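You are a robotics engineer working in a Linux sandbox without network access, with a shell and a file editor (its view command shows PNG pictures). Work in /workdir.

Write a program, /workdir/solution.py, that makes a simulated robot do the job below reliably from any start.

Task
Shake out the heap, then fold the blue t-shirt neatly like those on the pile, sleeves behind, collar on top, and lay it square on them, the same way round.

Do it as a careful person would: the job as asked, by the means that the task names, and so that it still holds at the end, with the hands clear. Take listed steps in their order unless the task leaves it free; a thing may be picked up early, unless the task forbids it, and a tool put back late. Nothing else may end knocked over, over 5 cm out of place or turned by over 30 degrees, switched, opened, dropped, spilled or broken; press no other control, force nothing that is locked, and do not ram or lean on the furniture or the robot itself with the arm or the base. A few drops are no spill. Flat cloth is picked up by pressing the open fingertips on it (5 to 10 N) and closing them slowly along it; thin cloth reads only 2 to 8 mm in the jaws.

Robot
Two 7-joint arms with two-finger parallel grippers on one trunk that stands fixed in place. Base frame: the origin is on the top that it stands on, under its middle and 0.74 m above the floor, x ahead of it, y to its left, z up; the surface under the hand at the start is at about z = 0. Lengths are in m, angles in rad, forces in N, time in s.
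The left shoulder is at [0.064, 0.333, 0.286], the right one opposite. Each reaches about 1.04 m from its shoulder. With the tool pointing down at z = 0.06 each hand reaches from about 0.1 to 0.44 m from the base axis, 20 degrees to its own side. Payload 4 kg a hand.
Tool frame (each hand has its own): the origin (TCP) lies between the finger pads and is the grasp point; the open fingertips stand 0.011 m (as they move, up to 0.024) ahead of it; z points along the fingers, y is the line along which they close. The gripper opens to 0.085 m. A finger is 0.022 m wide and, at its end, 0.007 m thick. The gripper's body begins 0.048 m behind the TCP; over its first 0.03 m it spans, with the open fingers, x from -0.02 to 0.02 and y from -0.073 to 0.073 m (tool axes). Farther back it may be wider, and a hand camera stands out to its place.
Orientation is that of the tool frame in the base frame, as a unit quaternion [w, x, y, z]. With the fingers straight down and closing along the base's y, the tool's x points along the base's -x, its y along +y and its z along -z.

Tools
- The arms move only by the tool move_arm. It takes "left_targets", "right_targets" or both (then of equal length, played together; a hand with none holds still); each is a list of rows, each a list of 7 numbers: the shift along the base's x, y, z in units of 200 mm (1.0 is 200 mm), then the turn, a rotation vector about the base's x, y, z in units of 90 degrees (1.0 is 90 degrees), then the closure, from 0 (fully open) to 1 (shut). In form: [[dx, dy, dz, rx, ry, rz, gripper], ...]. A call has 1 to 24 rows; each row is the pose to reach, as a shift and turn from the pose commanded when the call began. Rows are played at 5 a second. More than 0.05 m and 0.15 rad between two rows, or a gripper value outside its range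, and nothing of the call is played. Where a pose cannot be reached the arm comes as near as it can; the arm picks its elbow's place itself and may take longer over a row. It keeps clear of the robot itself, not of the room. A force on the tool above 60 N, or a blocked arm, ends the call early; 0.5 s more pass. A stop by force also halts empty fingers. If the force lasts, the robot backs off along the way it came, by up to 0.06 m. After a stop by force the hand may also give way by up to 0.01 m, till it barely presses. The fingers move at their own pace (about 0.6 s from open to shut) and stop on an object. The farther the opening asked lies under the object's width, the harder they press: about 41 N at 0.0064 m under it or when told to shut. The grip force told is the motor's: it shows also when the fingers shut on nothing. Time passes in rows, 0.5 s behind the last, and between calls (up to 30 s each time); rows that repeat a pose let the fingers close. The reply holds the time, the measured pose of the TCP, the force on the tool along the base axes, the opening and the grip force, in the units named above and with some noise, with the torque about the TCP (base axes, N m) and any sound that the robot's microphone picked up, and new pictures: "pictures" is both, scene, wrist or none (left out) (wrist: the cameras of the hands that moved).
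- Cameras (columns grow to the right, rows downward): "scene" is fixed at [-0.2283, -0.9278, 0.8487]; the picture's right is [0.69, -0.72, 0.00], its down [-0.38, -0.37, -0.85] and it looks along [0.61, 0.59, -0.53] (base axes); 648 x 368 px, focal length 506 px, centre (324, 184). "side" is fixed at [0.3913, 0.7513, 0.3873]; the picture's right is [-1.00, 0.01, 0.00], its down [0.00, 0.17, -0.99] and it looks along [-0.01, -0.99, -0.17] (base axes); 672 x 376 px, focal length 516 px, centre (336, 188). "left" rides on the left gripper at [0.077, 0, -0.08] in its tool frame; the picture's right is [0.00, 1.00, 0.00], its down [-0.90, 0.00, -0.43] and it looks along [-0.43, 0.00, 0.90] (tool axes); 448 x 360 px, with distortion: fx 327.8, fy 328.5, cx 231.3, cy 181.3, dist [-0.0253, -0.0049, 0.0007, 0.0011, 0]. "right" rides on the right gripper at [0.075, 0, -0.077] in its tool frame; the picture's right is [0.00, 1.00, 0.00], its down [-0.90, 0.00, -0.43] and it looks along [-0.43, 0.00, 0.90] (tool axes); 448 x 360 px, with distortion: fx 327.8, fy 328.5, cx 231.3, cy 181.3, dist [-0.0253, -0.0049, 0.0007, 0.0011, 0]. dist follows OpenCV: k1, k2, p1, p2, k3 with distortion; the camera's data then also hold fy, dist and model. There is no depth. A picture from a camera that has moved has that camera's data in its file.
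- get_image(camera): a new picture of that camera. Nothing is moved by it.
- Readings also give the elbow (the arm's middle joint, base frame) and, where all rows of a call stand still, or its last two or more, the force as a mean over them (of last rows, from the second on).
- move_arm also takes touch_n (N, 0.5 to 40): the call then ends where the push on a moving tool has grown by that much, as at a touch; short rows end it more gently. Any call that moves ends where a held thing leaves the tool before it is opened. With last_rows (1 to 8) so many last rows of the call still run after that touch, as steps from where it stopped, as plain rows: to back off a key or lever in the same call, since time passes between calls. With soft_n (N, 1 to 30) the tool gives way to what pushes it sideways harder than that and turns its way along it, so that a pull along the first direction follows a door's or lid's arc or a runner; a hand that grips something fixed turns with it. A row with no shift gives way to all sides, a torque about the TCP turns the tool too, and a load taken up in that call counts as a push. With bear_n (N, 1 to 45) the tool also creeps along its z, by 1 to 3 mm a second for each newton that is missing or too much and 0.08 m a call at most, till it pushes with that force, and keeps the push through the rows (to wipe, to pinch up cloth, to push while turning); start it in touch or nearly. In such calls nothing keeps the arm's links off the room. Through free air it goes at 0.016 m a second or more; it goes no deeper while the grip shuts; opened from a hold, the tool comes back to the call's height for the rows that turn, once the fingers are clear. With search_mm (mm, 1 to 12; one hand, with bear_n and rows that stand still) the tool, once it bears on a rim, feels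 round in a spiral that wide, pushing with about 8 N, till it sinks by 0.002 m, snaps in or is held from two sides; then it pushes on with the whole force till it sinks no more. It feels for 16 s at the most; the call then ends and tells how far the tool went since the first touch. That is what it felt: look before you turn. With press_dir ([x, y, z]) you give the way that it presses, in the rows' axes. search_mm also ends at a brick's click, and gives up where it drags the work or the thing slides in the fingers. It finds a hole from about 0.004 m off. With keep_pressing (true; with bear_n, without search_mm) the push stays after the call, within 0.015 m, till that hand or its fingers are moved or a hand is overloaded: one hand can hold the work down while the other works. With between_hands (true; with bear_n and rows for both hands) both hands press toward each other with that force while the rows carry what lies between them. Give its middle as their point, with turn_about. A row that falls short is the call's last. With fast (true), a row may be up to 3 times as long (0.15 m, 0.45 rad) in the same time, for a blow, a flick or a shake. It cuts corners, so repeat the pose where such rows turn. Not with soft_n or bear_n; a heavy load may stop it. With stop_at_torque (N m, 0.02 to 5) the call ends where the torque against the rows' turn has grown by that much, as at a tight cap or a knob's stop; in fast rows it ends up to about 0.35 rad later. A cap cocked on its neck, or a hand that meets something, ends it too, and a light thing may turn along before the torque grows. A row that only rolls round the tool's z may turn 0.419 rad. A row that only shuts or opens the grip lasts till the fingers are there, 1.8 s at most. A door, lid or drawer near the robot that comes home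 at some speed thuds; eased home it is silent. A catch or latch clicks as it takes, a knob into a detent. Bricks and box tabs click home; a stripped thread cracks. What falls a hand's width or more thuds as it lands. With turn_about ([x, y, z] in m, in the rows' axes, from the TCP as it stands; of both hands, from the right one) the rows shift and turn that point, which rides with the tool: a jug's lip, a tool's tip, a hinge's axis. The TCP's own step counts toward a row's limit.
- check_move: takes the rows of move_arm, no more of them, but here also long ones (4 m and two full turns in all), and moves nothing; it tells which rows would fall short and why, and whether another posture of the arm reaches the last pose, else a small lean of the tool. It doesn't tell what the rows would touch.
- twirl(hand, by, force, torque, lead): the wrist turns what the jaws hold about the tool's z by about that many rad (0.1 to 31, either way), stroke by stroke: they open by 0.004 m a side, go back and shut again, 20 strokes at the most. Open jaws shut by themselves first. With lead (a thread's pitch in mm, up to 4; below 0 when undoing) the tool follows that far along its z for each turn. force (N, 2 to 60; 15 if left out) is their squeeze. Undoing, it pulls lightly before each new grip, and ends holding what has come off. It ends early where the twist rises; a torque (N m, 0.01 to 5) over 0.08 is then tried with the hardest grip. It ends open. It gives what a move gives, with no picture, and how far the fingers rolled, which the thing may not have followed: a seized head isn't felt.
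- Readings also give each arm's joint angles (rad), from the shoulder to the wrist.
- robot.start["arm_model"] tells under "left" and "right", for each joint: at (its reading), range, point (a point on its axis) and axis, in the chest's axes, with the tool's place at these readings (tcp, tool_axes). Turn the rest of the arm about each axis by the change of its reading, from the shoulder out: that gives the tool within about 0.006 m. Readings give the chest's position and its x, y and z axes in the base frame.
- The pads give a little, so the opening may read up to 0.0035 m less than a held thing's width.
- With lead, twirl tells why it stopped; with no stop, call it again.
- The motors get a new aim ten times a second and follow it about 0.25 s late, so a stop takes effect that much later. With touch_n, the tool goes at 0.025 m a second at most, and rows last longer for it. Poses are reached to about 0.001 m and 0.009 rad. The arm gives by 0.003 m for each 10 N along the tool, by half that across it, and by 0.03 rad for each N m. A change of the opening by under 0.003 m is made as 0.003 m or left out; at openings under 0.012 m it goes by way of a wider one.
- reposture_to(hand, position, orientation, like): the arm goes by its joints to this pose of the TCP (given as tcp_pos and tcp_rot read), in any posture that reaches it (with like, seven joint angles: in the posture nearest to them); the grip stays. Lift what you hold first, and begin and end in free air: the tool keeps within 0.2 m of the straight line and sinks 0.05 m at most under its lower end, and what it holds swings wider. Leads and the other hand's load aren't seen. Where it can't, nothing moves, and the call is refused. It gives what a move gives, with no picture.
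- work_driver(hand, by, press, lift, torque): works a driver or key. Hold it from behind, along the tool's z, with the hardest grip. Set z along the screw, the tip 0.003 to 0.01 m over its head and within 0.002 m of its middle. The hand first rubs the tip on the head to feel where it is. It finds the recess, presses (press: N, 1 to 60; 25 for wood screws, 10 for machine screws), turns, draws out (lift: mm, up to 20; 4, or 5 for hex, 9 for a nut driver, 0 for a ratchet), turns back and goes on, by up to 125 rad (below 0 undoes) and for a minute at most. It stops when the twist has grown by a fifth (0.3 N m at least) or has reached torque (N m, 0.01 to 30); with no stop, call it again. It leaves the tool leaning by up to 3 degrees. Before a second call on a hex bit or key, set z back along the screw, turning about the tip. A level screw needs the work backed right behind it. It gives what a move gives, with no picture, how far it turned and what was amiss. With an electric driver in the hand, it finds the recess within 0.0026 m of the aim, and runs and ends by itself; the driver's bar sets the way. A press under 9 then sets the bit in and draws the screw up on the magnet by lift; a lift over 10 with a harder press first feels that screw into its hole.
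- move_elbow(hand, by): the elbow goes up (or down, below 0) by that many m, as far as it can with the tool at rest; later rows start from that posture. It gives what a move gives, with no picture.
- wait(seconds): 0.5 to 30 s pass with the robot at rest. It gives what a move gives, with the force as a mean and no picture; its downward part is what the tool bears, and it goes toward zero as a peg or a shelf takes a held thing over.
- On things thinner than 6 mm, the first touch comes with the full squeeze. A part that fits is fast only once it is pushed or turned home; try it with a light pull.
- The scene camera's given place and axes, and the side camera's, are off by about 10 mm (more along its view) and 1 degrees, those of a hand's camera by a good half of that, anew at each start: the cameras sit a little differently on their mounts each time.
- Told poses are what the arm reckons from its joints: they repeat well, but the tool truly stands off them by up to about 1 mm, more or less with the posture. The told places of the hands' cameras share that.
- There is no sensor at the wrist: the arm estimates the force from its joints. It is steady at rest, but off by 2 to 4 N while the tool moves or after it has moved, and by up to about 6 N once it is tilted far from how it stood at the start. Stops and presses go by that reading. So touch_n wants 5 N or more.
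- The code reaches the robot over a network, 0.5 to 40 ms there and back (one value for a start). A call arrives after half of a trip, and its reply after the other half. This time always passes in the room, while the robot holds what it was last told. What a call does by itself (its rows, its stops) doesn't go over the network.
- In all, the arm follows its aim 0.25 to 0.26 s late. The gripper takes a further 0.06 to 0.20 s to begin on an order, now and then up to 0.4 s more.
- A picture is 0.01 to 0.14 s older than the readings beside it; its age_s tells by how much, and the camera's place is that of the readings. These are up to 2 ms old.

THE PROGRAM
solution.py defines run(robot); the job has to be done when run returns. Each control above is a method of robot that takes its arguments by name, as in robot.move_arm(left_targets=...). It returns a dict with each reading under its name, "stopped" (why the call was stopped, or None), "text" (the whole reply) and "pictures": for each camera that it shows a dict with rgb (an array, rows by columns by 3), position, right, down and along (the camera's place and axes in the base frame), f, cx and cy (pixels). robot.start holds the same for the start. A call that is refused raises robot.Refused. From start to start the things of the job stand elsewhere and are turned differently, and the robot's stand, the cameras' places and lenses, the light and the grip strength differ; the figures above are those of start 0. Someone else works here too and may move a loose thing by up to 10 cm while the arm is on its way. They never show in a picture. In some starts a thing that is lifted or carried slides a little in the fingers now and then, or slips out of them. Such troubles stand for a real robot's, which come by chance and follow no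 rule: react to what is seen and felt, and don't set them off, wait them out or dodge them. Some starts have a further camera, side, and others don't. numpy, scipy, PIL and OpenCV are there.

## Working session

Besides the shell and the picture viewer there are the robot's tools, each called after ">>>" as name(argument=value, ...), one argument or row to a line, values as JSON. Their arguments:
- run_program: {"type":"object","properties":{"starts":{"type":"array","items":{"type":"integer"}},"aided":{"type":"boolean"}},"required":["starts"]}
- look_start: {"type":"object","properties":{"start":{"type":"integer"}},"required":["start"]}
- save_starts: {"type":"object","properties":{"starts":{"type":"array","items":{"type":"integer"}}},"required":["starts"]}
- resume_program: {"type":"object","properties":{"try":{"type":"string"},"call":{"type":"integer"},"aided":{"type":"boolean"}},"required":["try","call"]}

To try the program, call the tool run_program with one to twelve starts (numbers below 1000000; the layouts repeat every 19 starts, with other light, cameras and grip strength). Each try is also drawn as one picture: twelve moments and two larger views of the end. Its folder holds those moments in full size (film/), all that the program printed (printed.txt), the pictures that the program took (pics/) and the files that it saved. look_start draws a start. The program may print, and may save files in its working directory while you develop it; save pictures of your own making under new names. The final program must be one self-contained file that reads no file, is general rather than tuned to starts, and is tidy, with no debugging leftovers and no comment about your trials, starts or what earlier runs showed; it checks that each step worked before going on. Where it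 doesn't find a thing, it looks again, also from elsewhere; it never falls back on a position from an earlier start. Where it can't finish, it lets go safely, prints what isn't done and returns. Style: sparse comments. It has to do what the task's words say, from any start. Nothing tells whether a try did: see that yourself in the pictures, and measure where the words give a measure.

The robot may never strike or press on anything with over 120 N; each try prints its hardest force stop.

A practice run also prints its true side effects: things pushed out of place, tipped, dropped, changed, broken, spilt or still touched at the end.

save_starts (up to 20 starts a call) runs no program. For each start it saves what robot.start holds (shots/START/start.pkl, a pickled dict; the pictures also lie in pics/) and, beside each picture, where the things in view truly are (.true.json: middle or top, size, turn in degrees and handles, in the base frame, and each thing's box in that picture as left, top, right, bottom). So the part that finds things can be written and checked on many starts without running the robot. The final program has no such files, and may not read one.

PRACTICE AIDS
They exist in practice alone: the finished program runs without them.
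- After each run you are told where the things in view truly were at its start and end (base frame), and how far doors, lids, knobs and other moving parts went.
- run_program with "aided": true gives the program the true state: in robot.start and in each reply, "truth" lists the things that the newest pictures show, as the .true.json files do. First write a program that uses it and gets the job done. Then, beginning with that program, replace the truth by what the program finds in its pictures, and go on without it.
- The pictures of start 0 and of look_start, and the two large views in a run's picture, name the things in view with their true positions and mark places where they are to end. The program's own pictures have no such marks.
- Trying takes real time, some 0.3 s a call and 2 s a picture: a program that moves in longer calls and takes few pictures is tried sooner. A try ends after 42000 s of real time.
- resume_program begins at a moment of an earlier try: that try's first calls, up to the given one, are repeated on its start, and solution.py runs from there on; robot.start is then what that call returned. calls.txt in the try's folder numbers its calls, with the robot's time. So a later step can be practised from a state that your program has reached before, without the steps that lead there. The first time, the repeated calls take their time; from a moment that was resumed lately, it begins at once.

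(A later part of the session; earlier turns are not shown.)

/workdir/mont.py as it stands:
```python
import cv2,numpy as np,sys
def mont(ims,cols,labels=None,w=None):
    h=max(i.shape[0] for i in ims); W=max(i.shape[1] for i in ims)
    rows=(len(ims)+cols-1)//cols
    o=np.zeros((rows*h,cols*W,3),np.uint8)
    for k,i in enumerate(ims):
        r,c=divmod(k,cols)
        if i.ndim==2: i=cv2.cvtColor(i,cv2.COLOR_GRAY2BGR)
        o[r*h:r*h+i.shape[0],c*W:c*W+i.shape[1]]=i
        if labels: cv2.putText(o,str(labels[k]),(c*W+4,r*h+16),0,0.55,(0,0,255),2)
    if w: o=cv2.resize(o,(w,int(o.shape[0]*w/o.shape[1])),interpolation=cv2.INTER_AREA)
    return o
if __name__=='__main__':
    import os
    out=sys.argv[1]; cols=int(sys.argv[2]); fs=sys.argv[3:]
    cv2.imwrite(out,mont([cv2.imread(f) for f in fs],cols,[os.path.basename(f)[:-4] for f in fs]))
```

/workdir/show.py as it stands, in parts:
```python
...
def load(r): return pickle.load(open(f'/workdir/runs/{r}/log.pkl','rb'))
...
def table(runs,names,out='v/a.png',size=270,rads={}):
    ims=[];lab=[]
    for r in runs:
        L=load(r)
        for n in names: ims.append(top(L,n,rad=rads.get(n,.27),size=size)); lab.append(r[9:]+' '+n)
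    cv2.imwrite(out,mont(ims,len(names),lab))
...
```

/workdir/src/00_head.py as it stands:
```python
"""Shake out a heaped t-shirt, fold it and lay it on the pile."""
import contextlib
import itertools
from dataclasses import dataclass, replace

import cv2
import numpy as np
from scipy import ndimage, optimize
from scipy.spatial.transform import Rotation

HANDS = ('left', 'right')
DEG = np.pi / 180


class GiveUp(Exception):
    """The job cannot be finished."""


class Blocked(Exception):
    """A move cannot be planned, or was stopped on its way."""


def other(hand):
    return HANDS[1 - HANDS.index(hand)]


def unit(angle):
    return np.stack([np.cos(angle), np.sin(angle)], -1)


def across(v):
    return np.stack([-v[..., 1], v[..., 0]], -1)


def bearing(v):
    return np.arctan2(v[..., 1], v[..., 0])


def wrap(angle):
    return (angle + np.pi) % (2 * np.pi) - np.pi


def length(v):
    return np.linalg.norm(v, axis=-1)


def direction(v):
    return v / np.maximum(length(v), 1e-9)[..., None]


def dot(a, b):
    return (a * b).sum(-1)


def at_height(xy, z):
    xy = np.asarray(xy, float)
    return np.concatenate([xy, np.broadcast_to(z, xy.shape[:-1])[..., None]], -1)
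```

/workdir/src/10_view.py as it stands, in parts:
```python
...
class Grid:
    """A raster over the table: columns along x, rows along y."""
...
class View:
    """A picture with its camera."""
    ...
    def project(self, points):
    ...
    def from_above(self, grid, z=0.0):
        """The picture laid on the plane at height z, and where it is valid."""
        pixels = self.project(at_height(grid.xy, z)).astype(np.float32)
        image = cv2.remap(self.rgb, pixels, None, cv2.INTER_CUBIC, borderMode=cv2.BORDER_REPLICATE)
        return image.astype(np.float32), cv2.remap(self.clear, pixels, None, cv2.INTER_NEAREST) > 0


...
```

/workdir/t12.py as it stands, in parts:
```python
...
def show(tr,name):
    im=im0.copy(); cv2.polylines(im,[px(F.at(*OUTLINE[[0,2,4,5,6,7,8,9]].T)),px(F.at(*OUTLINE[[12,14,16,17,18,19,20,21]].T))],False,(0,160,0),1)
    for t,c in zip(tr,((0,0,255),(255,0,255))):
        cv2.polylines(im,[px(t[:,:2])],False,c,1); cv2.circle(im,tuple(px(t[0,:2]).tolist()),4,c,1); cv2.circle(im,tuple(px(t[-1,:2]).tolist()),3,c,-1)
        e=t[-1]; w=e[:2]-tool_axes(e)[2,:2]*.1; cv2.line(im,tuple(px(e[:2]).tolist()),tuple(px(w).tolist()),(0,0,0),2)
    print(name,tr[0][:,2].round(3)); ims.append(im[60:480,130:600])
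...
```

```bash
cd /workdir && cat show.py && cat t13.py && for d in runs/012_*; do echo == $d; grep -E "HELD|REFUSED|out of reach|Trace|blocked|left the tool" $d/log.txt | cut -c1-160 | tr '\n' ';' | cut -c1-600; echo; done
```

```text
import sys,pickle
exec(open('/workdir/src/00_head.py').read()+open('/workdir/src/10_view.py').read())
from mont import mont
def load(r): return pickle.load(open(f'/workdir/runs/{r}/log.pkl','rb'))
def top(L,name,c=None,rad=.27,size=300):
    S=[l for l in L if l['name']==name and l['cam']=='right']
    if not S: return np.zeros((size,size,3),'u1')
    if c is None:
        t=[t for l in S for t in l['truth'] or [] if t['name']=='blue t-shirt']; c=t[0]['centre'][:2] if t else (.35,0)
    g=Grid.around(c,rad,2*rad/size); im=np.zeros(g.shape+(3,),'f4')
    for l in S[::-1]:
        a,ok=View(l['pic']).hide_fingers().from_above(g,.005); im[ok]=a[ok]
    return np.ascontiguousarray(np.clip(im,0,255).astype('u1').transpose(1,0,2)[::-1,::-1,::-1][:size,:size])
def table(runs,names,out='v/a.png',size=270,rads={}):
    ims=[];lab=[]
    for r in runs:
        L=load(r)
        for n in names: ims.append(top(L,n,rad=rads.get(n,.27),size=size)); lab.append(r[9:]+' '+n)
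    cv2.imwrite(out,mont(ims,len(names),lab))
def cams(runs,picks,out='v/a.png',w=1900):
    rows=[]
    for r in runs:
        L=load(r); row=[]
        for name,cam in picks:
            c=[l for l in L if l['name']==name and l['cam']==cam]
            if c: row.append(c[0]['pic']['rgb'][:360,:,::-1])
        rows.append(np.hstack(row))
    cv2.imwrite(out,mont(rows,1,runs,w=w))
def crops(runs,picks,out='v/a.png',size=300,rad=.17):
    ims=[];lab=[]
    for r in runs:
        L=load(r)
        for name,cam in picks:
            c=[l for l in L if l['name']==name and l['cam']==cam]; im=np.zeros((size,size,3),'u1')
            t=[t for t in (c[0]['truth'] or []) if t['name']=='blue t-shirt'] if c else []
            if t:
                v=View(c[0]['pic']); p=np.array(t[0]['centre']); p[2]=max(p[2],.06); q=v.project(p); R=rad*v.focal[0]/np.linalg.norm(p-v.position); k=size/2/R
                im=cv2.warpAffine(v.rgb[:,:,::-1].copy(),np.array([[k,0,size/2-k*q[0]],[0,k,size/2-k*q[1]]]),(size,size),flags=cv2.INTER_CUBIC)
            ims.append(im); lab.append(r[9:]+' '+name)
    cv2.imwrite(out,mont(ims,len(picks),lab))
import sys,re,ast,numpy as np
A=np.array
np.set_printoptions(precision=0,suppress=True,linewidth=200)
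for r in sys.argv[1:]:
    print(r); F=None
    for l in open(f'runs/{r}/log.txt'):
        if l.startswith('LOOK'):
            m=re.match(r'LOOK (\w+) (\[\[.*?\]\]) (\[.*?\]) (\S+) (\S+) (\[\[.*\]\])',l); n=m[1]; C=A(eval(m[2])); N=A(eval(m[3])); K=A(eval(m[6]))
            if n=='s2': o=C[:2,:2].mean(0); ax=N[:2]-o; ax/=np.linalg.norm(ax); F=o,A([[-ax[1],ax[0]],ax])
            if F and n!='end':
                f=lambda p:((p[...,:2]-F[0])@F[1].T*1000).round().astype(int).tolist()
                print('  ',n,'own',f(C),'neck',f(N),'open',m[4],'top',m[5],'corners',f(K))
== runs/012_start195
#2 t=2.4 move_elbo r0 1.3s/3 | r [ 0.436 -0.164  0.296] F[0 1 0] w0.0852 q[ 0.1  0.3 -0.4  1.5  0.1  1.3  2.5]  right hand out of reach, approached as far as th;HELD [4.  5.2];#42 t=57.2 move_elbo r0 0.8s/2 | l [0.238 0.202 0.433] F[ 1  0 -1] w0.0000 q[ 1.1 -0.2  0.3  1.6  0.1  1.7 -0.2]  left hand out of reach, approached as far as t;#47 t=63.0 move_elbo r0 0.8s/2 | l [0.238 0.202 0.433] F[ 1  0 -1] w0.0000 q[ 1.1 -0.2  0.3  1.6  0.1  1.7 -0.2]  left hand out of reach, approached as far as t;HELD [3.6 3.6];#63 t=86.0 move_elbo r0 0.9s/2 | l [0.238 0.202 0.433] F[ 0 -1  0] w0.0000 q[ 1.1 -0.2 

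== runs/012_start198
#7 t=9.9 move_elbo r0 1.3s/3 | l [0.081 0.11  0.434] F[1 1 0] w0.0000 q[ 0.6 -0.3 -0.6  1.6 -0.2  1.7  0.3]  left hand out of reach, approached as far as the ar;#10 t=14.7 move_elbo r0 1.6s/5 | l [0.081 0.11  0.434] F[0 0 1] w0.0000 q[ 1.  -0.2 -0.3  1.6 -0.1  1.7  0.1]  left hand out of reach, approached as far as the ;#22 t=32.5 move_elbo r0 1.2s/3 | r [0.351 0.03  0.35 ] F[-1  0  1] w0.0853 q[ 0.8  0.6 -0.3  1.   0.3  1.9 -2.7]  right hand out of reach, approached as far as ;#25 t=36.3 move_elbo r0 1.6s/4 | r [0.337 0.008 0.32 ] F[ 1 -2  2] w0.0853 q[ 1.   0.3 -0.1  1.5  0.4  1.4 -1.7]  rig

== runs/012_start200
HELD [4.8 5.8];#32 t=46.3 move_elbo r0 0.8s/31 | l [0.077 0.131 0.355] F[2 0 0] w0.0045 q[ 0.7 -0.3 -0.6  1.9 -0.1  1.6 -0.1]  left hand out of reach, approached as far as the;HELD [6.4 4.5];#65 t=93.9 move_elbo r0 1.5s/5 | r [ 0.227 -0.081  0.45 ] F[-1  2  0] w0.0851 q[ 0.5 -0.3 -0.3  1.6 -0.1  1.4  0.1]  right hand out of reach, approached as far ;#67 t=97.5 move_elbo r0 2.0s/6 | r [ 0.215 -0.076  0.45 ] F[-1  1  0] w0.0851 q[ 1.  -0.2 -0.2  1.6  0.2  1.5 -0.9]  right hand out of reach, approached as far ;#73 t=105.2 move_elbo r0 1.5s/4 | l [ 0.185 -0.246  0.123] F[-1  0  0] w0.0390 q[ 1.2  

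== runs/012_start202
#16 t=24.9 move_elbo r0 1.1s/4 | r [ 0.569 -0.46   0.231] F[-1 -2  1] w0.0852 q[ 0.   0.7  0.3  1.1  0.   1.5 -2.1]  right hand out of reach, approached as far ;#26 t=41.9 move_elbo r0 1.9s/6 | r [ 0.569 -0.13   0.29 ] F[0 0 0] w0.0852 q[ 0.2  0.5 -0.1  1.3 -0.2  1.2  1.1]  right hand out of reach, approached as far as ;REFUSED reposture_to it found no way there; nothing moved;#33 t=51.3 move_elbo r0 1.6s/4 | l [ 0.469 -0.062  0.153] F[-2  3  1] w0.0404 q[1.3 0.6 0.4 1.8 0.3 0.5 2. ]  left hand out of reach, approached as far as the a;#34 t=54.5 move_elbo r0 3.2s/9 | r [ 0.657 -0.092  0.152] F

== runs/012_start205
#4 t=6.9 move_elbo r0 0.8s/2 | r [ 0.278 -0.594  0.311] F[ 1  1 -1] w0.0852 q[-0.3  0.3  0.6  1.6  0.   1.6 -2.5]  right hand out of reach, approached as far as;#26 t=43.2 move_elbo r0 0.8s/2 | r [ 0.591 -0.492  0.152] F[ 2 -2  1] w0.0393 q[ 0.1  0.6  0.4  1.8  0.3  0.5 -1.1]  right hand out of reach, approached as far ;HELD [3.6 5.6];#40 t=68.1 move_elbo r0 1.7s/4 | r [ 0.378 -0.064  0.45 ] F[ 1  0 -1] w0.0852 q[ 0.7  0.3 -0.1  1.1  0.1  1.8 -2.1]  right hand out of reach, approached as far ;HELD [6.5 4.1];HELD [6.5 4.1];#89 t=126.8 move_elbo r0 1.2s/2 | r [ 0.421 -0.032  0.237] F[0 1 1] w0.0

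== runs/012_start208
#7 t=11.6 move_elbo r0 1.7s/5 | r [ 0.144 -0.543  0.259] F[2 0 1] w0.0853 q[-0.6 -0.3  0.3  2.3  0.2  1.  -0.5]  right hand out of reach, approached as far as t;#9 t=15.4 move_elbo r0 2.2s/7 | r [ 0.148 -0.525  0.281] F[ 1  2 -1] w0.0853 q[-1.2 -0.4  0.2  2.2 -0.2  1.1  0.7]  right hand out of reach, approached as far a;#18 t=35.6 move_elbo r0 0.8s/3 | r [ 0.456 -0.293  0.35 ] F[0 0 0] w0.0853 q[-0.5  0.3 -0.5  1.5 -0.2  1.4  1.6]  right hand out of reach, approached as far as ;HELD [3.5 5.3];HELD [5.3 5.3];HELD [6.  4.7];#88 t=132.9 move_elbo r0 0.8s/1 | l [0.484 0.087 0.122] F[-1  1  0] w0.0

== runs/012_start210
#2 t=2.8 move_elbo r0 1.3s/3 | r [ 0.432 -0.179  0.3  ] F[ 0  2 -2] w0.0851 q[ 0.1  0.3 -0.4  1.5  0.1  1.4  2.5]  right hand out of reach, approached as far as;#6 t=7.5 move_elbo r0 1.3s/3 | l [0.081 0.111 0.434] F[ 0  0 -1] w0.0000 q[ 0.6 -0.3 -0.6  1.6 -0.2  1.7  0.3]  left hand out of reach, approached as far as the;#9 t=12.0 move_elbo r0 1.8s/5 | l [0.081 0.111 0.434] F[ 0 -1 -2] w0.0000 q[ 1.1 -0.2 -0.3  1.6 -0.1  1.7  0.1]  left hand out of reach, approached as far as th;#20 t=26.4 move_elbo r0 1.2s/4 | r [0.416 0.054 0.35 ] F[-2  2 -1] w0.0851 q[ 0.9  0.6 -0.3  0.9  0.4  1.8 -2.1]  rig

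== runs/012_start216
#8 t=10.9 move_elbo r0 0.8s/2 | l [0.081 0.111 0.434] F[0 0 2] w0.0000 q[ 0.9 -0.2 -0.4  1.6 -0.1  1.7  0.2]  left hand out of reach, approached as far as the a;#13 t=16.7 move_elbo r0 0.8s/2 | l [0.081 0.111 0.434] F[0 0 1] w0.0000 q[ 0.9 -0.2 -0.4  1.6 -0.1  1.7  0.2]  left hand out of reach, approached as far as the ;#19 t=24.4 move_elbo r0 0.8s/2 | l [0.081 0.111 0.434] F[0 0 2] w0.0000 q[ 0.9 -0.2 -0.4  1.6 -0.1  1.7  0.2]  left hand out of reach, approached as far as the ;#20 t=25.2 move_elbo r0 0.8s/2 | r [ 0.497 -0.52   0.231] F[1 1 0] w0.0851 q[-0.8  0.5 -0.3  1.4 -0.1  1.2  1.9]  rig

== runs/012_start251
#7 t=11.1 move_elbo r0 1.6s/4 | l [0.081 0.111 0.434] F[ 3 -1  1] w0.0000 q[ 1.  -0.2 -0.3  1.6 -0.1  1.7  0.2]  left hand out of reach, approached as far as th;#31 t=43.5 move_elbo r0 1.1s/3 | l [ 0.406 -0.102  0.151] F[ 2  0 -1] w0.0405 q[ 0.8  0.7 -0.2  1.3  0.1  1.1  2.2]  left hand out of reach, approached as far a;HELD [4.  5.1];#55 t=79.5 move_elbo r0 1.2s/3 | l [ 0.214 -0.038  0.177] F[1 1 0] w0.0329 q[ 0.9  0.4 -0.3  1.8  0.1  0.9  1.8]  left hand out of reach, approached as far as t;#57 t=82.5 move_elbo r0 1.2s/3 | l [ 0.165 -0.095  0.122] F[2 0 0] w0.0401 q[ 1.1  0.6 -0.3  1.8  0.1 

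== runs/012_start456
#9 t=15.1 move_elbo r0 1.2s/4 | r [ 0.241 -0.482  0.244] F[ 0 -3  2] w0.0851 q[-0.4 -0.3  0.3  2.4  0.1  0.8  0.2]  right hand out of reach, approached as far a;HELD [3.5 4.6];HELD [3.5 3.5];HELD [4.6 3.5];#88 t=129.4 move_elbo r0 0.8s/2 | l [0.185 0.055 0.121] F[-1  1  0] w0.0395 q[ 0.8  0.3 -0.4  2.2  0.2  0.6 -1.4]  left hand out of reach, approached as far as ;#89 t=130.5 move_elbo r0 1.1s/2 | r [0.478 0.053 0.122] F[ 0 -2  1] w0.0395 q[ 0.6  0.8 -0.3  1.3  0.3  1.1  2.2]  right hand out of reach, approached as far as;HELD [4.6 3.8];#109 t=154.8 move_elbo r0 1.3s/2 | l [0.321 0.077 0.121] 

== runs/012_start475
#9 t=14.9 move_elbo r0 1.2s/3 | r [ 0.242 -0.482  0.244] F[ 0 -1  0] w0.0853 q[-0.4 -0.3  0.3  2.4  0.1  0.8  0.2]  right hand out of reach, approached as far a;HELD [3.6 4.8];HELD [7.6 5.6];#74 t=118.5 move_elbo r0 0.8s/2 | l [ 0.166 -0.063  0.121] F[0 0 0] w0.0400 q[ 1.6  0.5  0.4  1.9 -0.3  0.8 -1. ]  left hand out of reach, approached as far as ;HELD [4.1 4.3];HELD [6.  4.1];#109 t=158.2 move_elbo r0 1.2s/2 | l [0.322 0.095 0.121] F[ 0 -1  0] w0.0504 q[ 0.2  0.4 -0.3  2.3 -0.8  0.4  1.8]  left hand out of reach, approached as far as;HELD [6.9 6.9];HELD [6.4];#146 t=207.7 move_elbo r0 1.1s/

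== runs/012_start494
#8 t=13.2 move_elbo r0 1.9s/7 | r [ 0.241 -0.481  0.244] F[ 1 -1  1] w0.0851 q[-0.4 -0.3  0.3  2.4  0.   0.8  0.3]  right hand out of reach, approached as far a;HELD [4.1 5.2];HELD [6.3 5.6];HELD [5.6 3.7];#83 t=120.6 move_elbo r0 0.8s/2 | l [0.163 0.01  0.121] F[-1  0  0] w0.0396 q[ 0.9  0.4 -0.4  2.1  0.2  0.7 -1.4]  left hand out of reach, approached as far as ;#84 t=121.8 move_elbo r0 1.2s/2 | r [0.479 0.025 0.121] F[0 0 1] w0.0392 q[ 0.7  0.7 -0.1  1.4  0.1  1.   2.4]  right hand out of reach, approached as far as th;HELD [6.7 4.8];#105 t=148.7 move_elbo r0 1.5s/3 | l [0.316 0.037 0.123] 
```

```bash
cd /workdir && python3 - <<'E'
import show
R=['012_start%d'%s for s in (456,210,251,195,216,198,200,202,205,208,475,494)]
show.table(R[:6],['s1','s2','side0','side1','end'],size=330,rads={'end':.17,'side1':.23,'side0':.23},out='v/a.png')
show.table(R[6:],['s1','s2','side0','side1','end'],size=330,rads={'end':.17,'side1':.23,'side0':.23},out='v/b.png')
E
python3 t13.py $(cd runs; ls -d 012_start{456,210,251,195,216,198,200,202,205,208,475,494})
```

```text
012_start195
   s2 own [[130, -30], [-130, 30], [-153, 257], [165, 243]] neck [0, 352] open 0.87 top 0.037 corners [[-153, 30], [-138, 318], [167, 295], [130, -30]]
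   side0 own [[101, -30], [-68, 8], [-31, 272], [161, 241]] neck [-31, 351] open 0.72 top 0.033 corners [[-105, 9], [-118, 341], [148, 286], [101, -30]]
   side1 own [[23, -26], [-42, 0], [-26, 267], [22, 253]] neck [14, 346] open 0.53 top 0.029 corners [[-96, 331], [95, 331], [64, -35], [-75, -8]]
012_start198
   s2 own [[141, 11], [-141, -11], [-150, 257], [171, 244]] neck [0, 351] open 0.9 top 0.031 corners [[-141, -11], [-179, 293], [168, 298], [138, 6]]
   side0 own [[122, 2], [-97, 17], [3, 274], [167, 245]] neck [-21, 349] open 0.72 top 0.028 corners [[-113, 1], [-110, 336], [150, 298], [114, -5]]
   side1 own [[47, -24], [-96, 17], [7, 272], [-17, 273]] neck [17, 349] open 0.59 top 0.029 corners [[-106, 15], [-88, 333], [106, 334], [90, -28]]
012_start200
   s2 own [[135, -24], [-135, 24], [-136, 274], [180, 243]] neck [0, 352] open 0.87 top 0.033 corners [[-138, 14], [-145, 313], [167, 297], [135, -24]]
   side0 own [[104, -30], [-61, -2], [4, 287], [176, 243]] neck [-24, 350] open 0.73 top 0.03 corners [[-113, 340], [153, 284], [104, -30], [-107, -10]]
   side1 own [[27, -25], [-28, 2], [6, 284], [1, 272]] neck [21, 346] open 0.56 top 0.025 corners [[-84, 333], [106, 332], [80, -33], [-74, -21]]
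012_start202
   s2 own [[133, -16], [-133, 16], [-156, 266], [178, 249]] neck [0, 362] open 0.91 top 0.031 corners [[-141, 4], [-176, 304], [177, 292], [133, -16]]
   side0 own [[93, -22], [-69, -3], [-8, 274], [168, 255]] neck [-34, 360] open 0.75 top 0.028 corners [[-118, -12], [-113, 356], [154, 286], [93, -22]]
   side1 own [[27, -19], [-59, -4], [-2, 270], [55, 267]] neck [2, 360] open 0.58 top 0.023 corners [[-102, -11], [-94, 352], [84, 346], [70, -22]]
012_start205
   s2 own [[129, -19], [-129, 19], [-156, 247], [169, 221]] neck [0, 338] open 0.89 top 0.037 corners [[-170, 291], [165, 274], [129, -19], [-154, 13]]
   side0 own [[96, -25], [-73, -23], [-20, 257], [165, 219]] neck [-26, 333] open 0.69 top 0.032 corners [[-105, 331], [151, 265], [90, -33], [-105, -20]]
   side1 own [[26, -24], [-70, -24], [-16, 256], [17, 254]] neck [10, 326] open 0.53 top 0.026 corners [[-104, -17], [-82, 321], [99, 310], [68, -49]]
012_start208
   s2 own [[142, 2], [-142, -2], [-158, 278], [156, 267]] neck [0, 375] open 0.91 top 0.032 corners [[-142, -2], [-178, 314], [157, 330], [142, 2]]
   side0 own [[121, 5], [-60, 0], [-2, 291], [154, 271]] neck [-26, 377] open 0.74 top 0.026 corners [[-104, -3], [-106, 367], [143, 325], [121, 5]]
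   side1 own [[47, 4], [-51, 3], [2, 292], [2, 299]] neck [19, 377] open 0.58 top 0.026 corners [[-80, -1], [-92, 355], [98, 366], [97, 0]]
012_start210
   s2 own [[135, -17], [-135, 17], [-155, 262], [166, 245]] neck [0, 357] open 0.9 top 0.031 corners [[-140, 7], [-165, 304], [166, 297], [135, -17]]
   side0 own [[111, -17], [-42, 15], [0, 290], [158, 246]] neck [-21, 359] open 0.72 top 0.029 corners [[-93, -15], [-110, 347], [147, 299], [111, -17]]
   side1 own [[25, -16], [-20, 13], [4, 288], [13, 279]] neck [13, 355] open 0.55 top 0.026 corners [[-64, -16], [-90, 342], [98, 344], [81, -22]]
012_start216
   s2 own [[145, -1], [-145, 1], [-157, 287], [153, 272]] neck [0, 378] open 0.94 top 0.033 corners [[-145, 1], [-175, 319], [167, 323], [145, -1]]
   side0 own [[112, -2], [-53, 6], [-13, 290], [153, 270]] neck [-25, 376] open 0.75 top 0.028 corners [[-108, 2], [-105, 372], [150, 312], [112, -2]]
   side1 own [[42, 1], [-49, 6], [-7, 285], [57, 279]] neck [13, 377] open 0.6 top 0.025 corners [[-90, 4], [-79, 367], [98, 366], [94, -1]]
012_start251
   s2 own [[134, -27], [-134, 27], [-148, 250], [171, 233]] neck [0, 350] open 0.89 top 0.029 corners [[-154, 19], [-158, 308], [156, 297], [134, -27]]
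   side0 own [[102, -35], [-68, 7], [-2, 274], [165, 237]] neck [-22, 350] open 0.75 top 0.028 corners [[-114, -15], [-102, 343], [159, 268], [102, -35]]
   side1 own [[61, -35], [-52, 5], [1, 269], [-9, 264]] neck [30, 347] open 0.62 top 0.026 corners [[-82, -11], [-79, 324], [121, 322], [101, -39]]
012_start456
   s2 own [[133, -5], [-133, 5], [-145, 289], [167, 242]] neck [0, 353] open 0.91 top 0.03 corners [[-176, 296], [167, 296], [133, -5], [-135, -17]]
   side0 own [[102, -7], [-69, -16], [-6, 275], [163, 240]] neck [-26, 351] open 0.72 top 0.026 corners [[-105, 344], [141, 291], [95, -15], [-123, -15]]
   side1 own [[21, -25], [-62, -16], [4, 268], [29, 256]] neck [19, 348] open 0.55 top 0.031 corners [[-98, -15], [-70, 337], [100, 334], [75, -33]]
012_start475
   s2 own [[145, 3], [-145, -3], [-158, 276], [152, 265]] neck [0, 374] open 0.91 top 0.036 corners [[-145, -3], [-165, 321], [158, 328], [145, 3]]
   side0 own [[118, 1], [-67, -4], [-13, 291], [150, 266]] neck [-28, 372] open 0.76 top 0.025 corners [[-110, -5], [-107, 362], [142, 321], [118, 1]]
   side1 own [[69, -4], [-60, -3], [-8, 287], [13, 281]] neck [15, 372] open 0.61 top 0.028 corners [[-93, -3], [-82, 352], [104, 360], [103, -1]]
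   half own [[-396, 222], [-563, 243], [-532, 246], [-461, 223]] neck [-462, 286] open 0.32 top 0.082 corners [[-601, 152], [-591, 279], [-362, 250], [-409, 101]]
012_start494
   s2 own [[142, 0], [-142, 0], [-164, 281], [170, 260]] neck [0, 377] open 0.93 top 0.038 corners [[-138, -4], [-180, 318], [155, 325], [142, 0]]
   side0 own [[114, 0], [-50, 2], [-6, 297], [166, 264]] neck [-29, 375] open 0.75 top 0.028 corners [[-105, -5], [-120, 362], [139, 318], [114, 0]]
   side1 own [[41, -1], [-39, 2], [0, 293], [-16, 292]] neck [12, 374] open 0.59 top 0.024 corners [[-81, -4], [-97, 353], [96, 360], [90, -2]]
```

View /workdir/v/a.png

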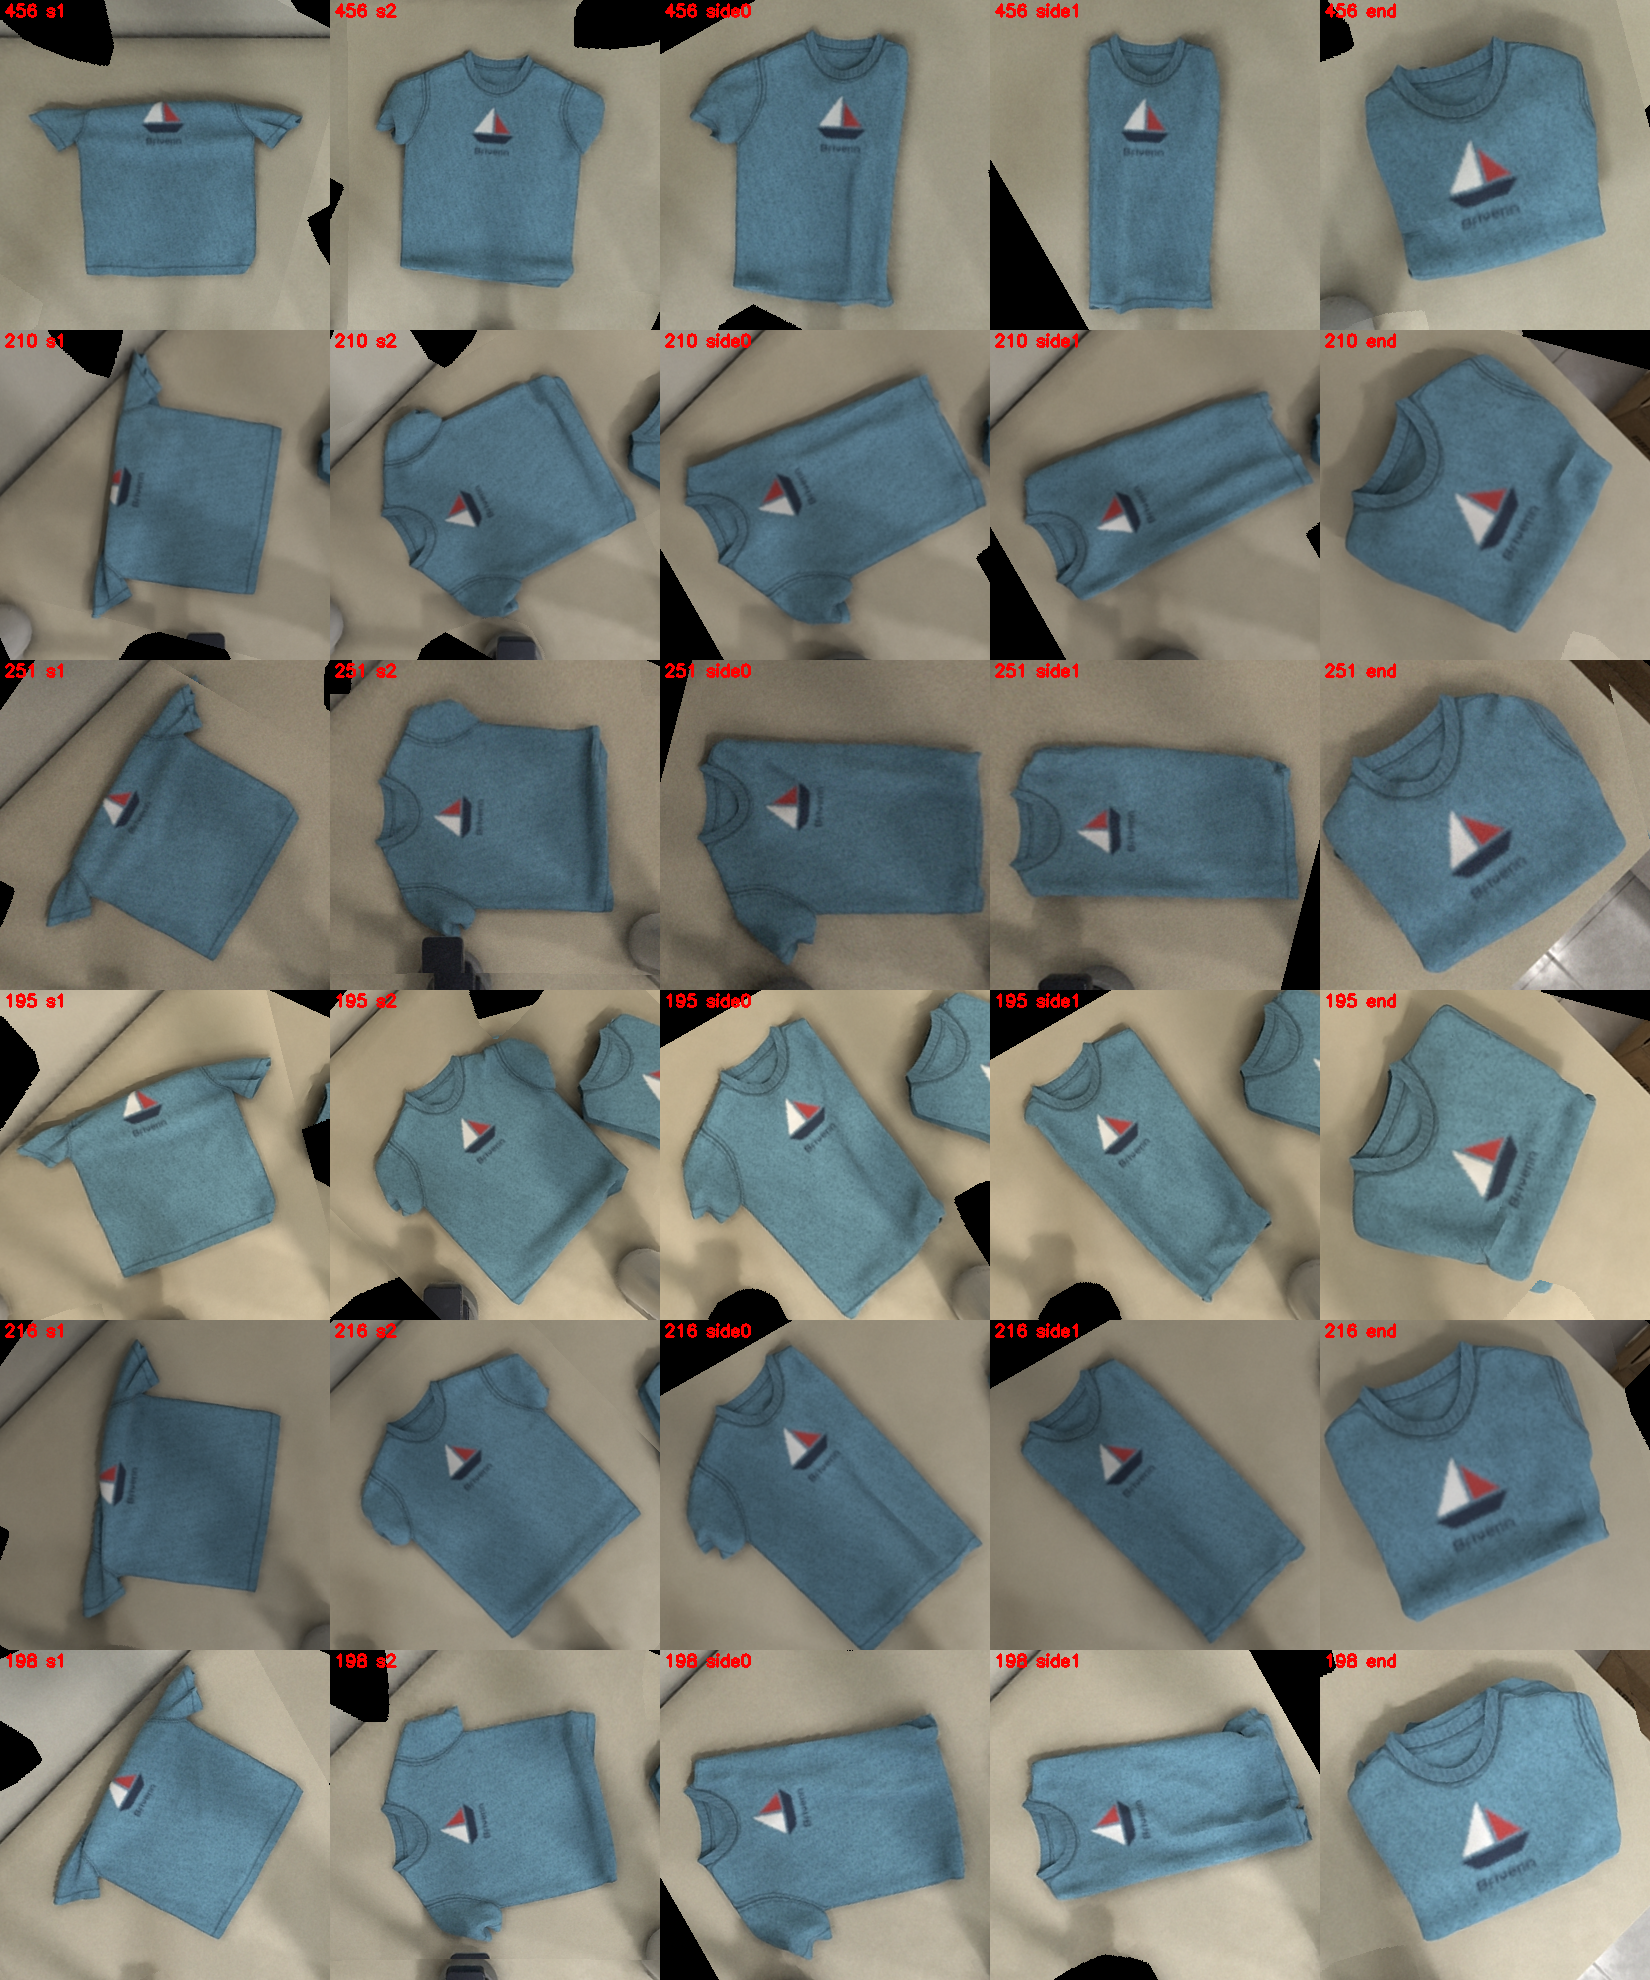

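View /workdir/v/b.png

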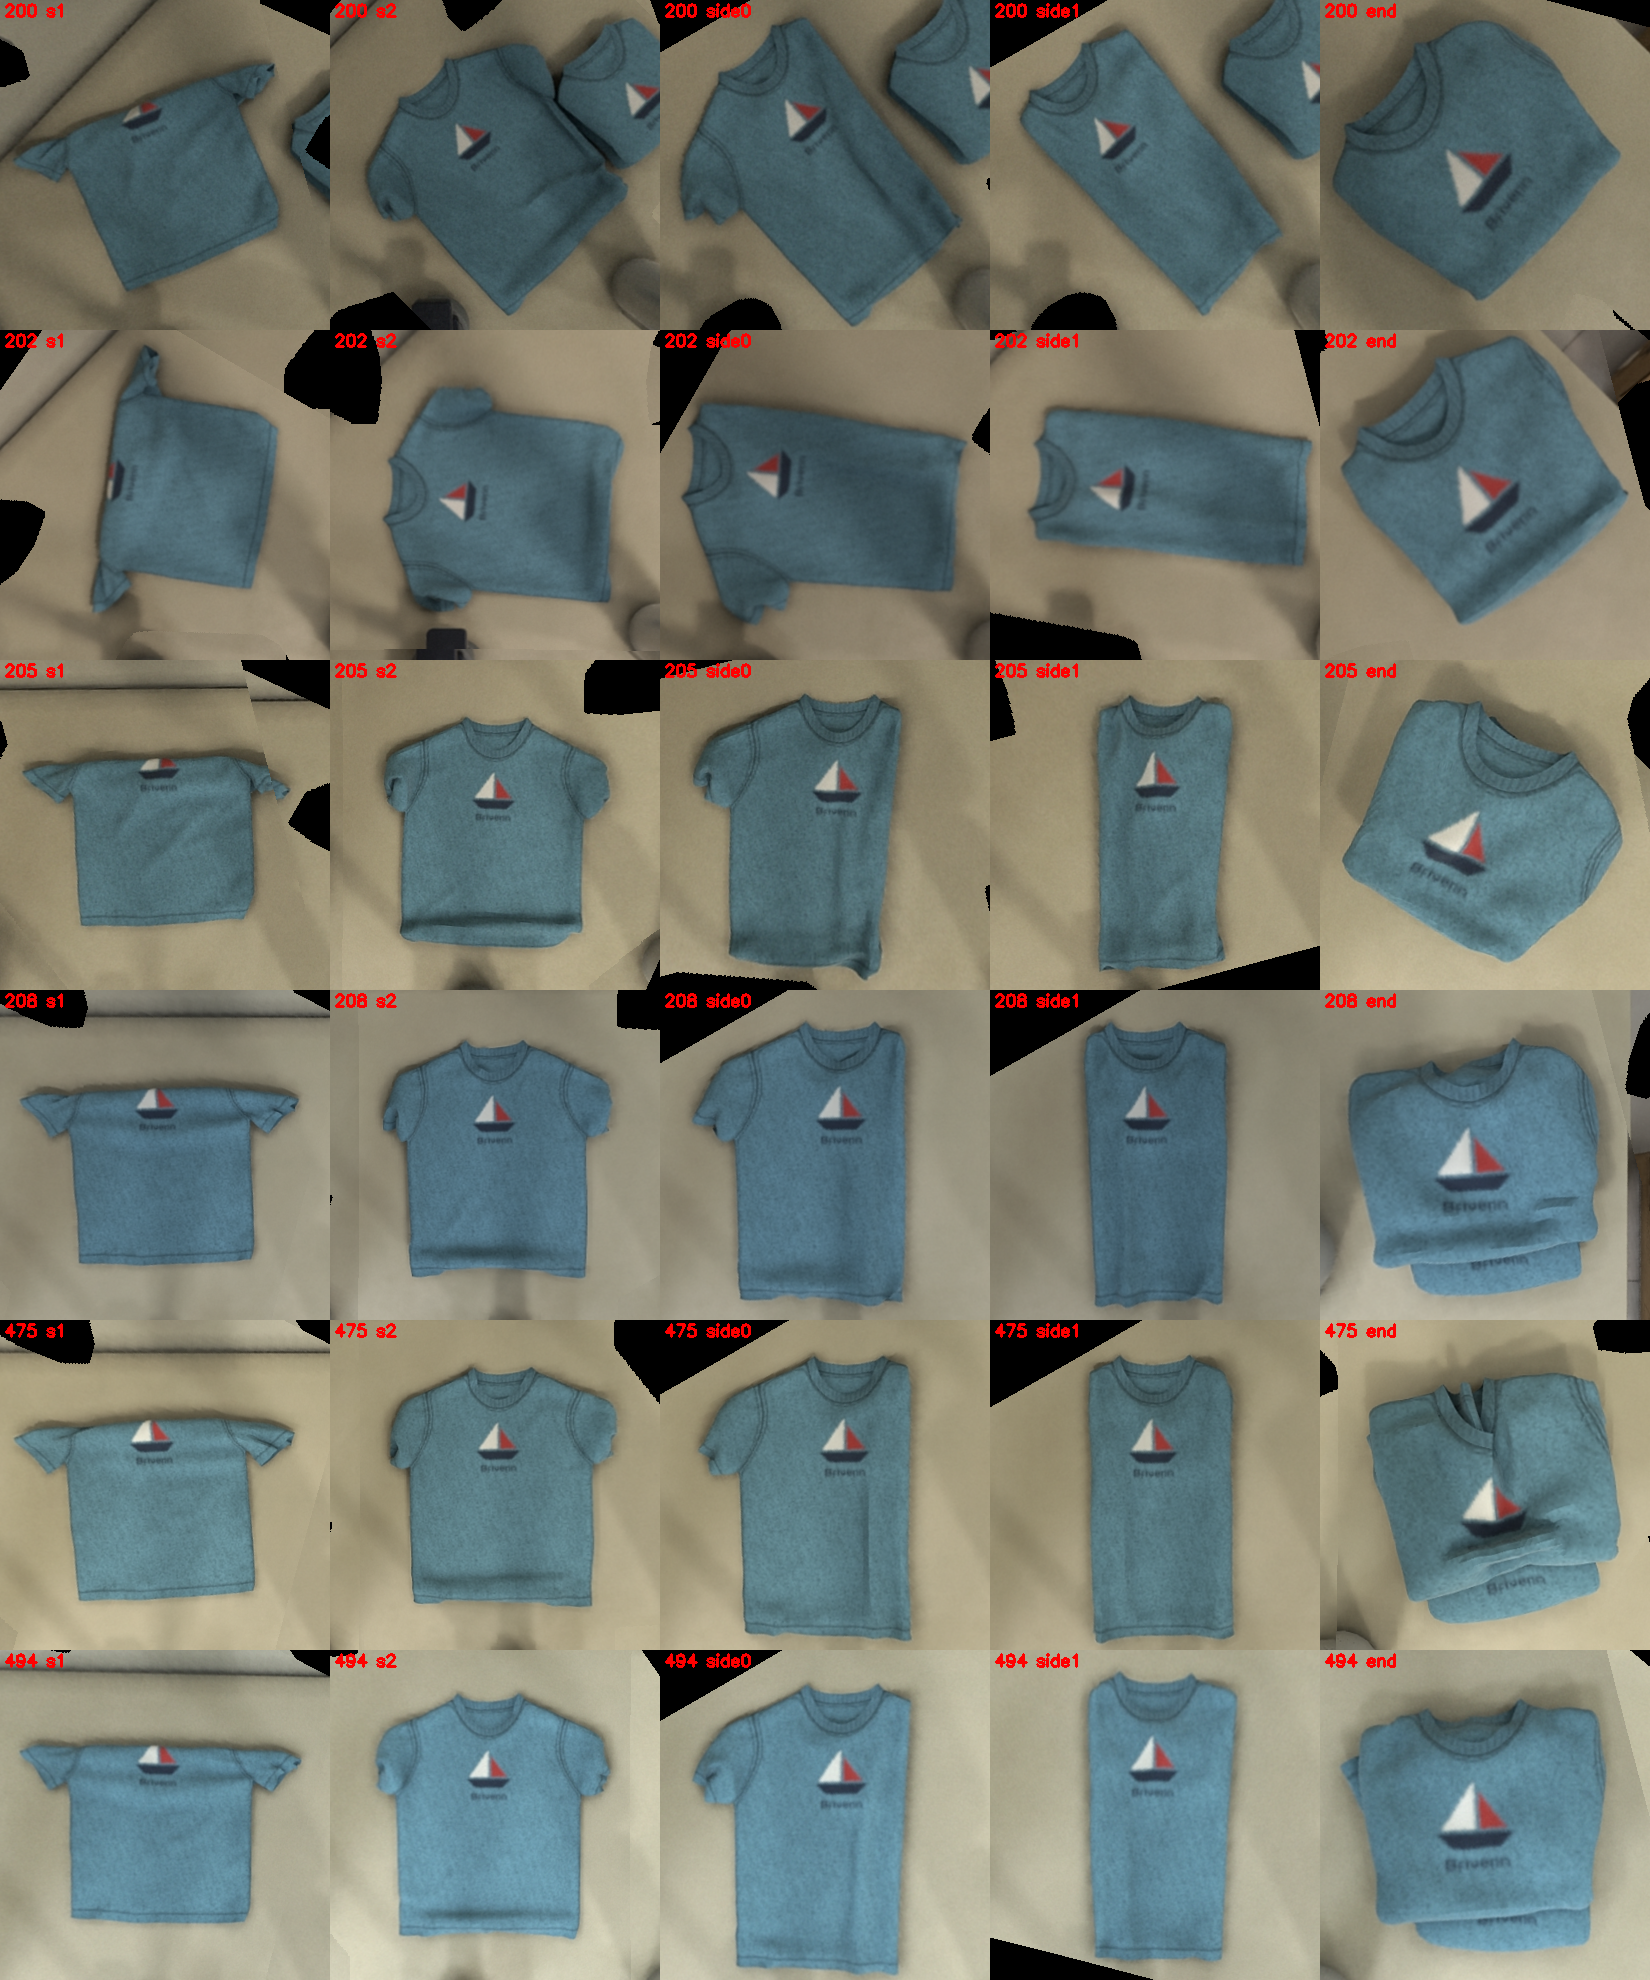

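```bash
cd /workdir && cat > t15.py <<'E'
import sys,pickle,numpy as np,show,cv2
from show import *
from mont import mont
A=np.array
ims=[];lab=[]
for r in sys.argv[1:]:
    L=load(r); 
    P=[t for l in L for t in l['truth'] or [] if t['name']=='folded blue t-shirt']; p=max(P[:4],key=lambda t:t['centre'][2])
    c=A(p['centre'][:2]); ax=unit((p['yaw']+90)*DEG); M=A([-across(ax),ax])
    T=[t for l in L if l['name']=='end' for t in l['truth'] or [] if t['name']=='blue t-shirt'][-1]
    f=lambda q:((A(q)[...,:2]-c)@M.T*1000).round().astype(int).tolist()
    print(r,'corners',f(T['corners']),'own',f(T['own_corners']),'neck',f(T['neck']),'top',T['top_z'],{k:v for k,v in T.items() if k not in('name','corners','own_corners','neck','top_z','box','centre')})
    S=[l for l in L if l['name']=='end' and l['cam']=='right']
    for l in S[:1]:
        g=Grid((-.15,-.15),(.15,.15),.001); g.xy=c+g.xy@M
        im,ok=View(l['pic']).from_above(g,.055); im=np.ascontiguousarray(np.clip(im,0,255).astype('u1')[::-1,:,::-1])
        cv2.rectangle(im,(60,50),(240,250),(0,255,255),1); ims.append(im); lab.append(r[9:])
    for cam in('scene','side'):
        S=[l for l in L if l['name']=='end' and l['cam']==cam]; im=np.zeros((300,300,3),'u1')
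        if S:
            v=View(S[0]['pic']); q3=np.append(c,.04); q=v.project(q3); R=.16*v.focal[0]/np.linalg.norm(q3-v.position); k=150/R
            im=cv2.warpAffine(v.rgb[:,:,::-1].copy(),np.array([[k,0,150-k*q[0]],[0,k,150-k*q[1]]]),(300,300),flags=cv2.INTER_CUBIC)
        ims.append(im); lab.append(cam)
print(p)
cv2.imwrite('v/a.png',mont(ims,6,lab))
E
python3 t15.py $(cd runs; ls -d 012_start{456,210,251,195,216,198,200,202,205,208})
```

```text
012_start195 corners [[92, -97], [122, 59], [-101, 67], [-88, -99]] own [[-81, 73], [84, 56], [52, 13], [-9, 30]] neck [3, 81] top 0.077 {'lies_open': 0.33}
012_start198 corners [[95, 75], [-119, 68], [-101, -95], [92, -88]] own [[-108, 75], [88, 66], [52, 32], [-9, 32]] neck [-8, 75] top 0.071 {'lies_open': 0.35}
012_start200 corners [[93, -95], [99, 74], [-112, 66], [-81, -99]] own [[-42, 64], [56, 43], [48, 47], [-8, 47]] neck [-11, 90] top 0.075 {'lies_open': 0.34}
012_start202 corners [[108, 79], [-90, 83], [-88, -96], [98, -93]] own [[-57, 54], [99, 42], [60, 42], [-18, 19]] neck [-7, 95] top 0.077 {'lies_open': 0.35}
012_start205 corners [[119, 56], [-110, 65], [-85, -97], [90, -86]] own [[-79, 82], [89, 49], [70, 51], [-2, 35]] neck [-11, 84] top 0.075 {'lies_open': 0.34}
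012_start208 corners [[100, -96], [139, 59], [-74, 111], [-83, -58]] own [[-50, 86], [95, 68], [96, 49], [15, 79]] neck [42, 98] top 0.079 {'lies_open': 0.34}
012_start210 corners [[97, -94], [130, 68], [-106, 71], [-78, -100]] own [[-59, 63], [107, 53], [77, 68], [-4, 41]] neck [-8, 93] top 0.077 {'lies_open': 0.36}
012_start216 corners [[118, 68], [-102, 79], [-81, -99], [99, -95]] own [[-61, 52], [90, 63], [67, 43], [-27, 22]] neck [-1, 99] top 0.081 {'lies_open': 0.35}
012_start251 corners [[119, 56], [-125, 47], [-90, -94], [108, -101]] own [[-125, 47], [100, 38], [108, 25], [-12, 19]] neck [4, 89] top 0.08 {'lies_open': 0.37}
012_start456 corners [[92, -95], [108, 64], [-97, 76], [-87, -94]] own [[-52, 59], [67, 62], [30, 25], [-13, 19]] neck [-12, 89] top 0.079 {'lies_open': 0.32}
{'name': 'folded blue t-shirt', 'centre': [0.261, -0.486, 0.03], 'size': [0.18, 0.199, 0.02], 'yaw': -77.0, 'tilt': 0, 'foot_top_z': [0.02, 0.041]}
```

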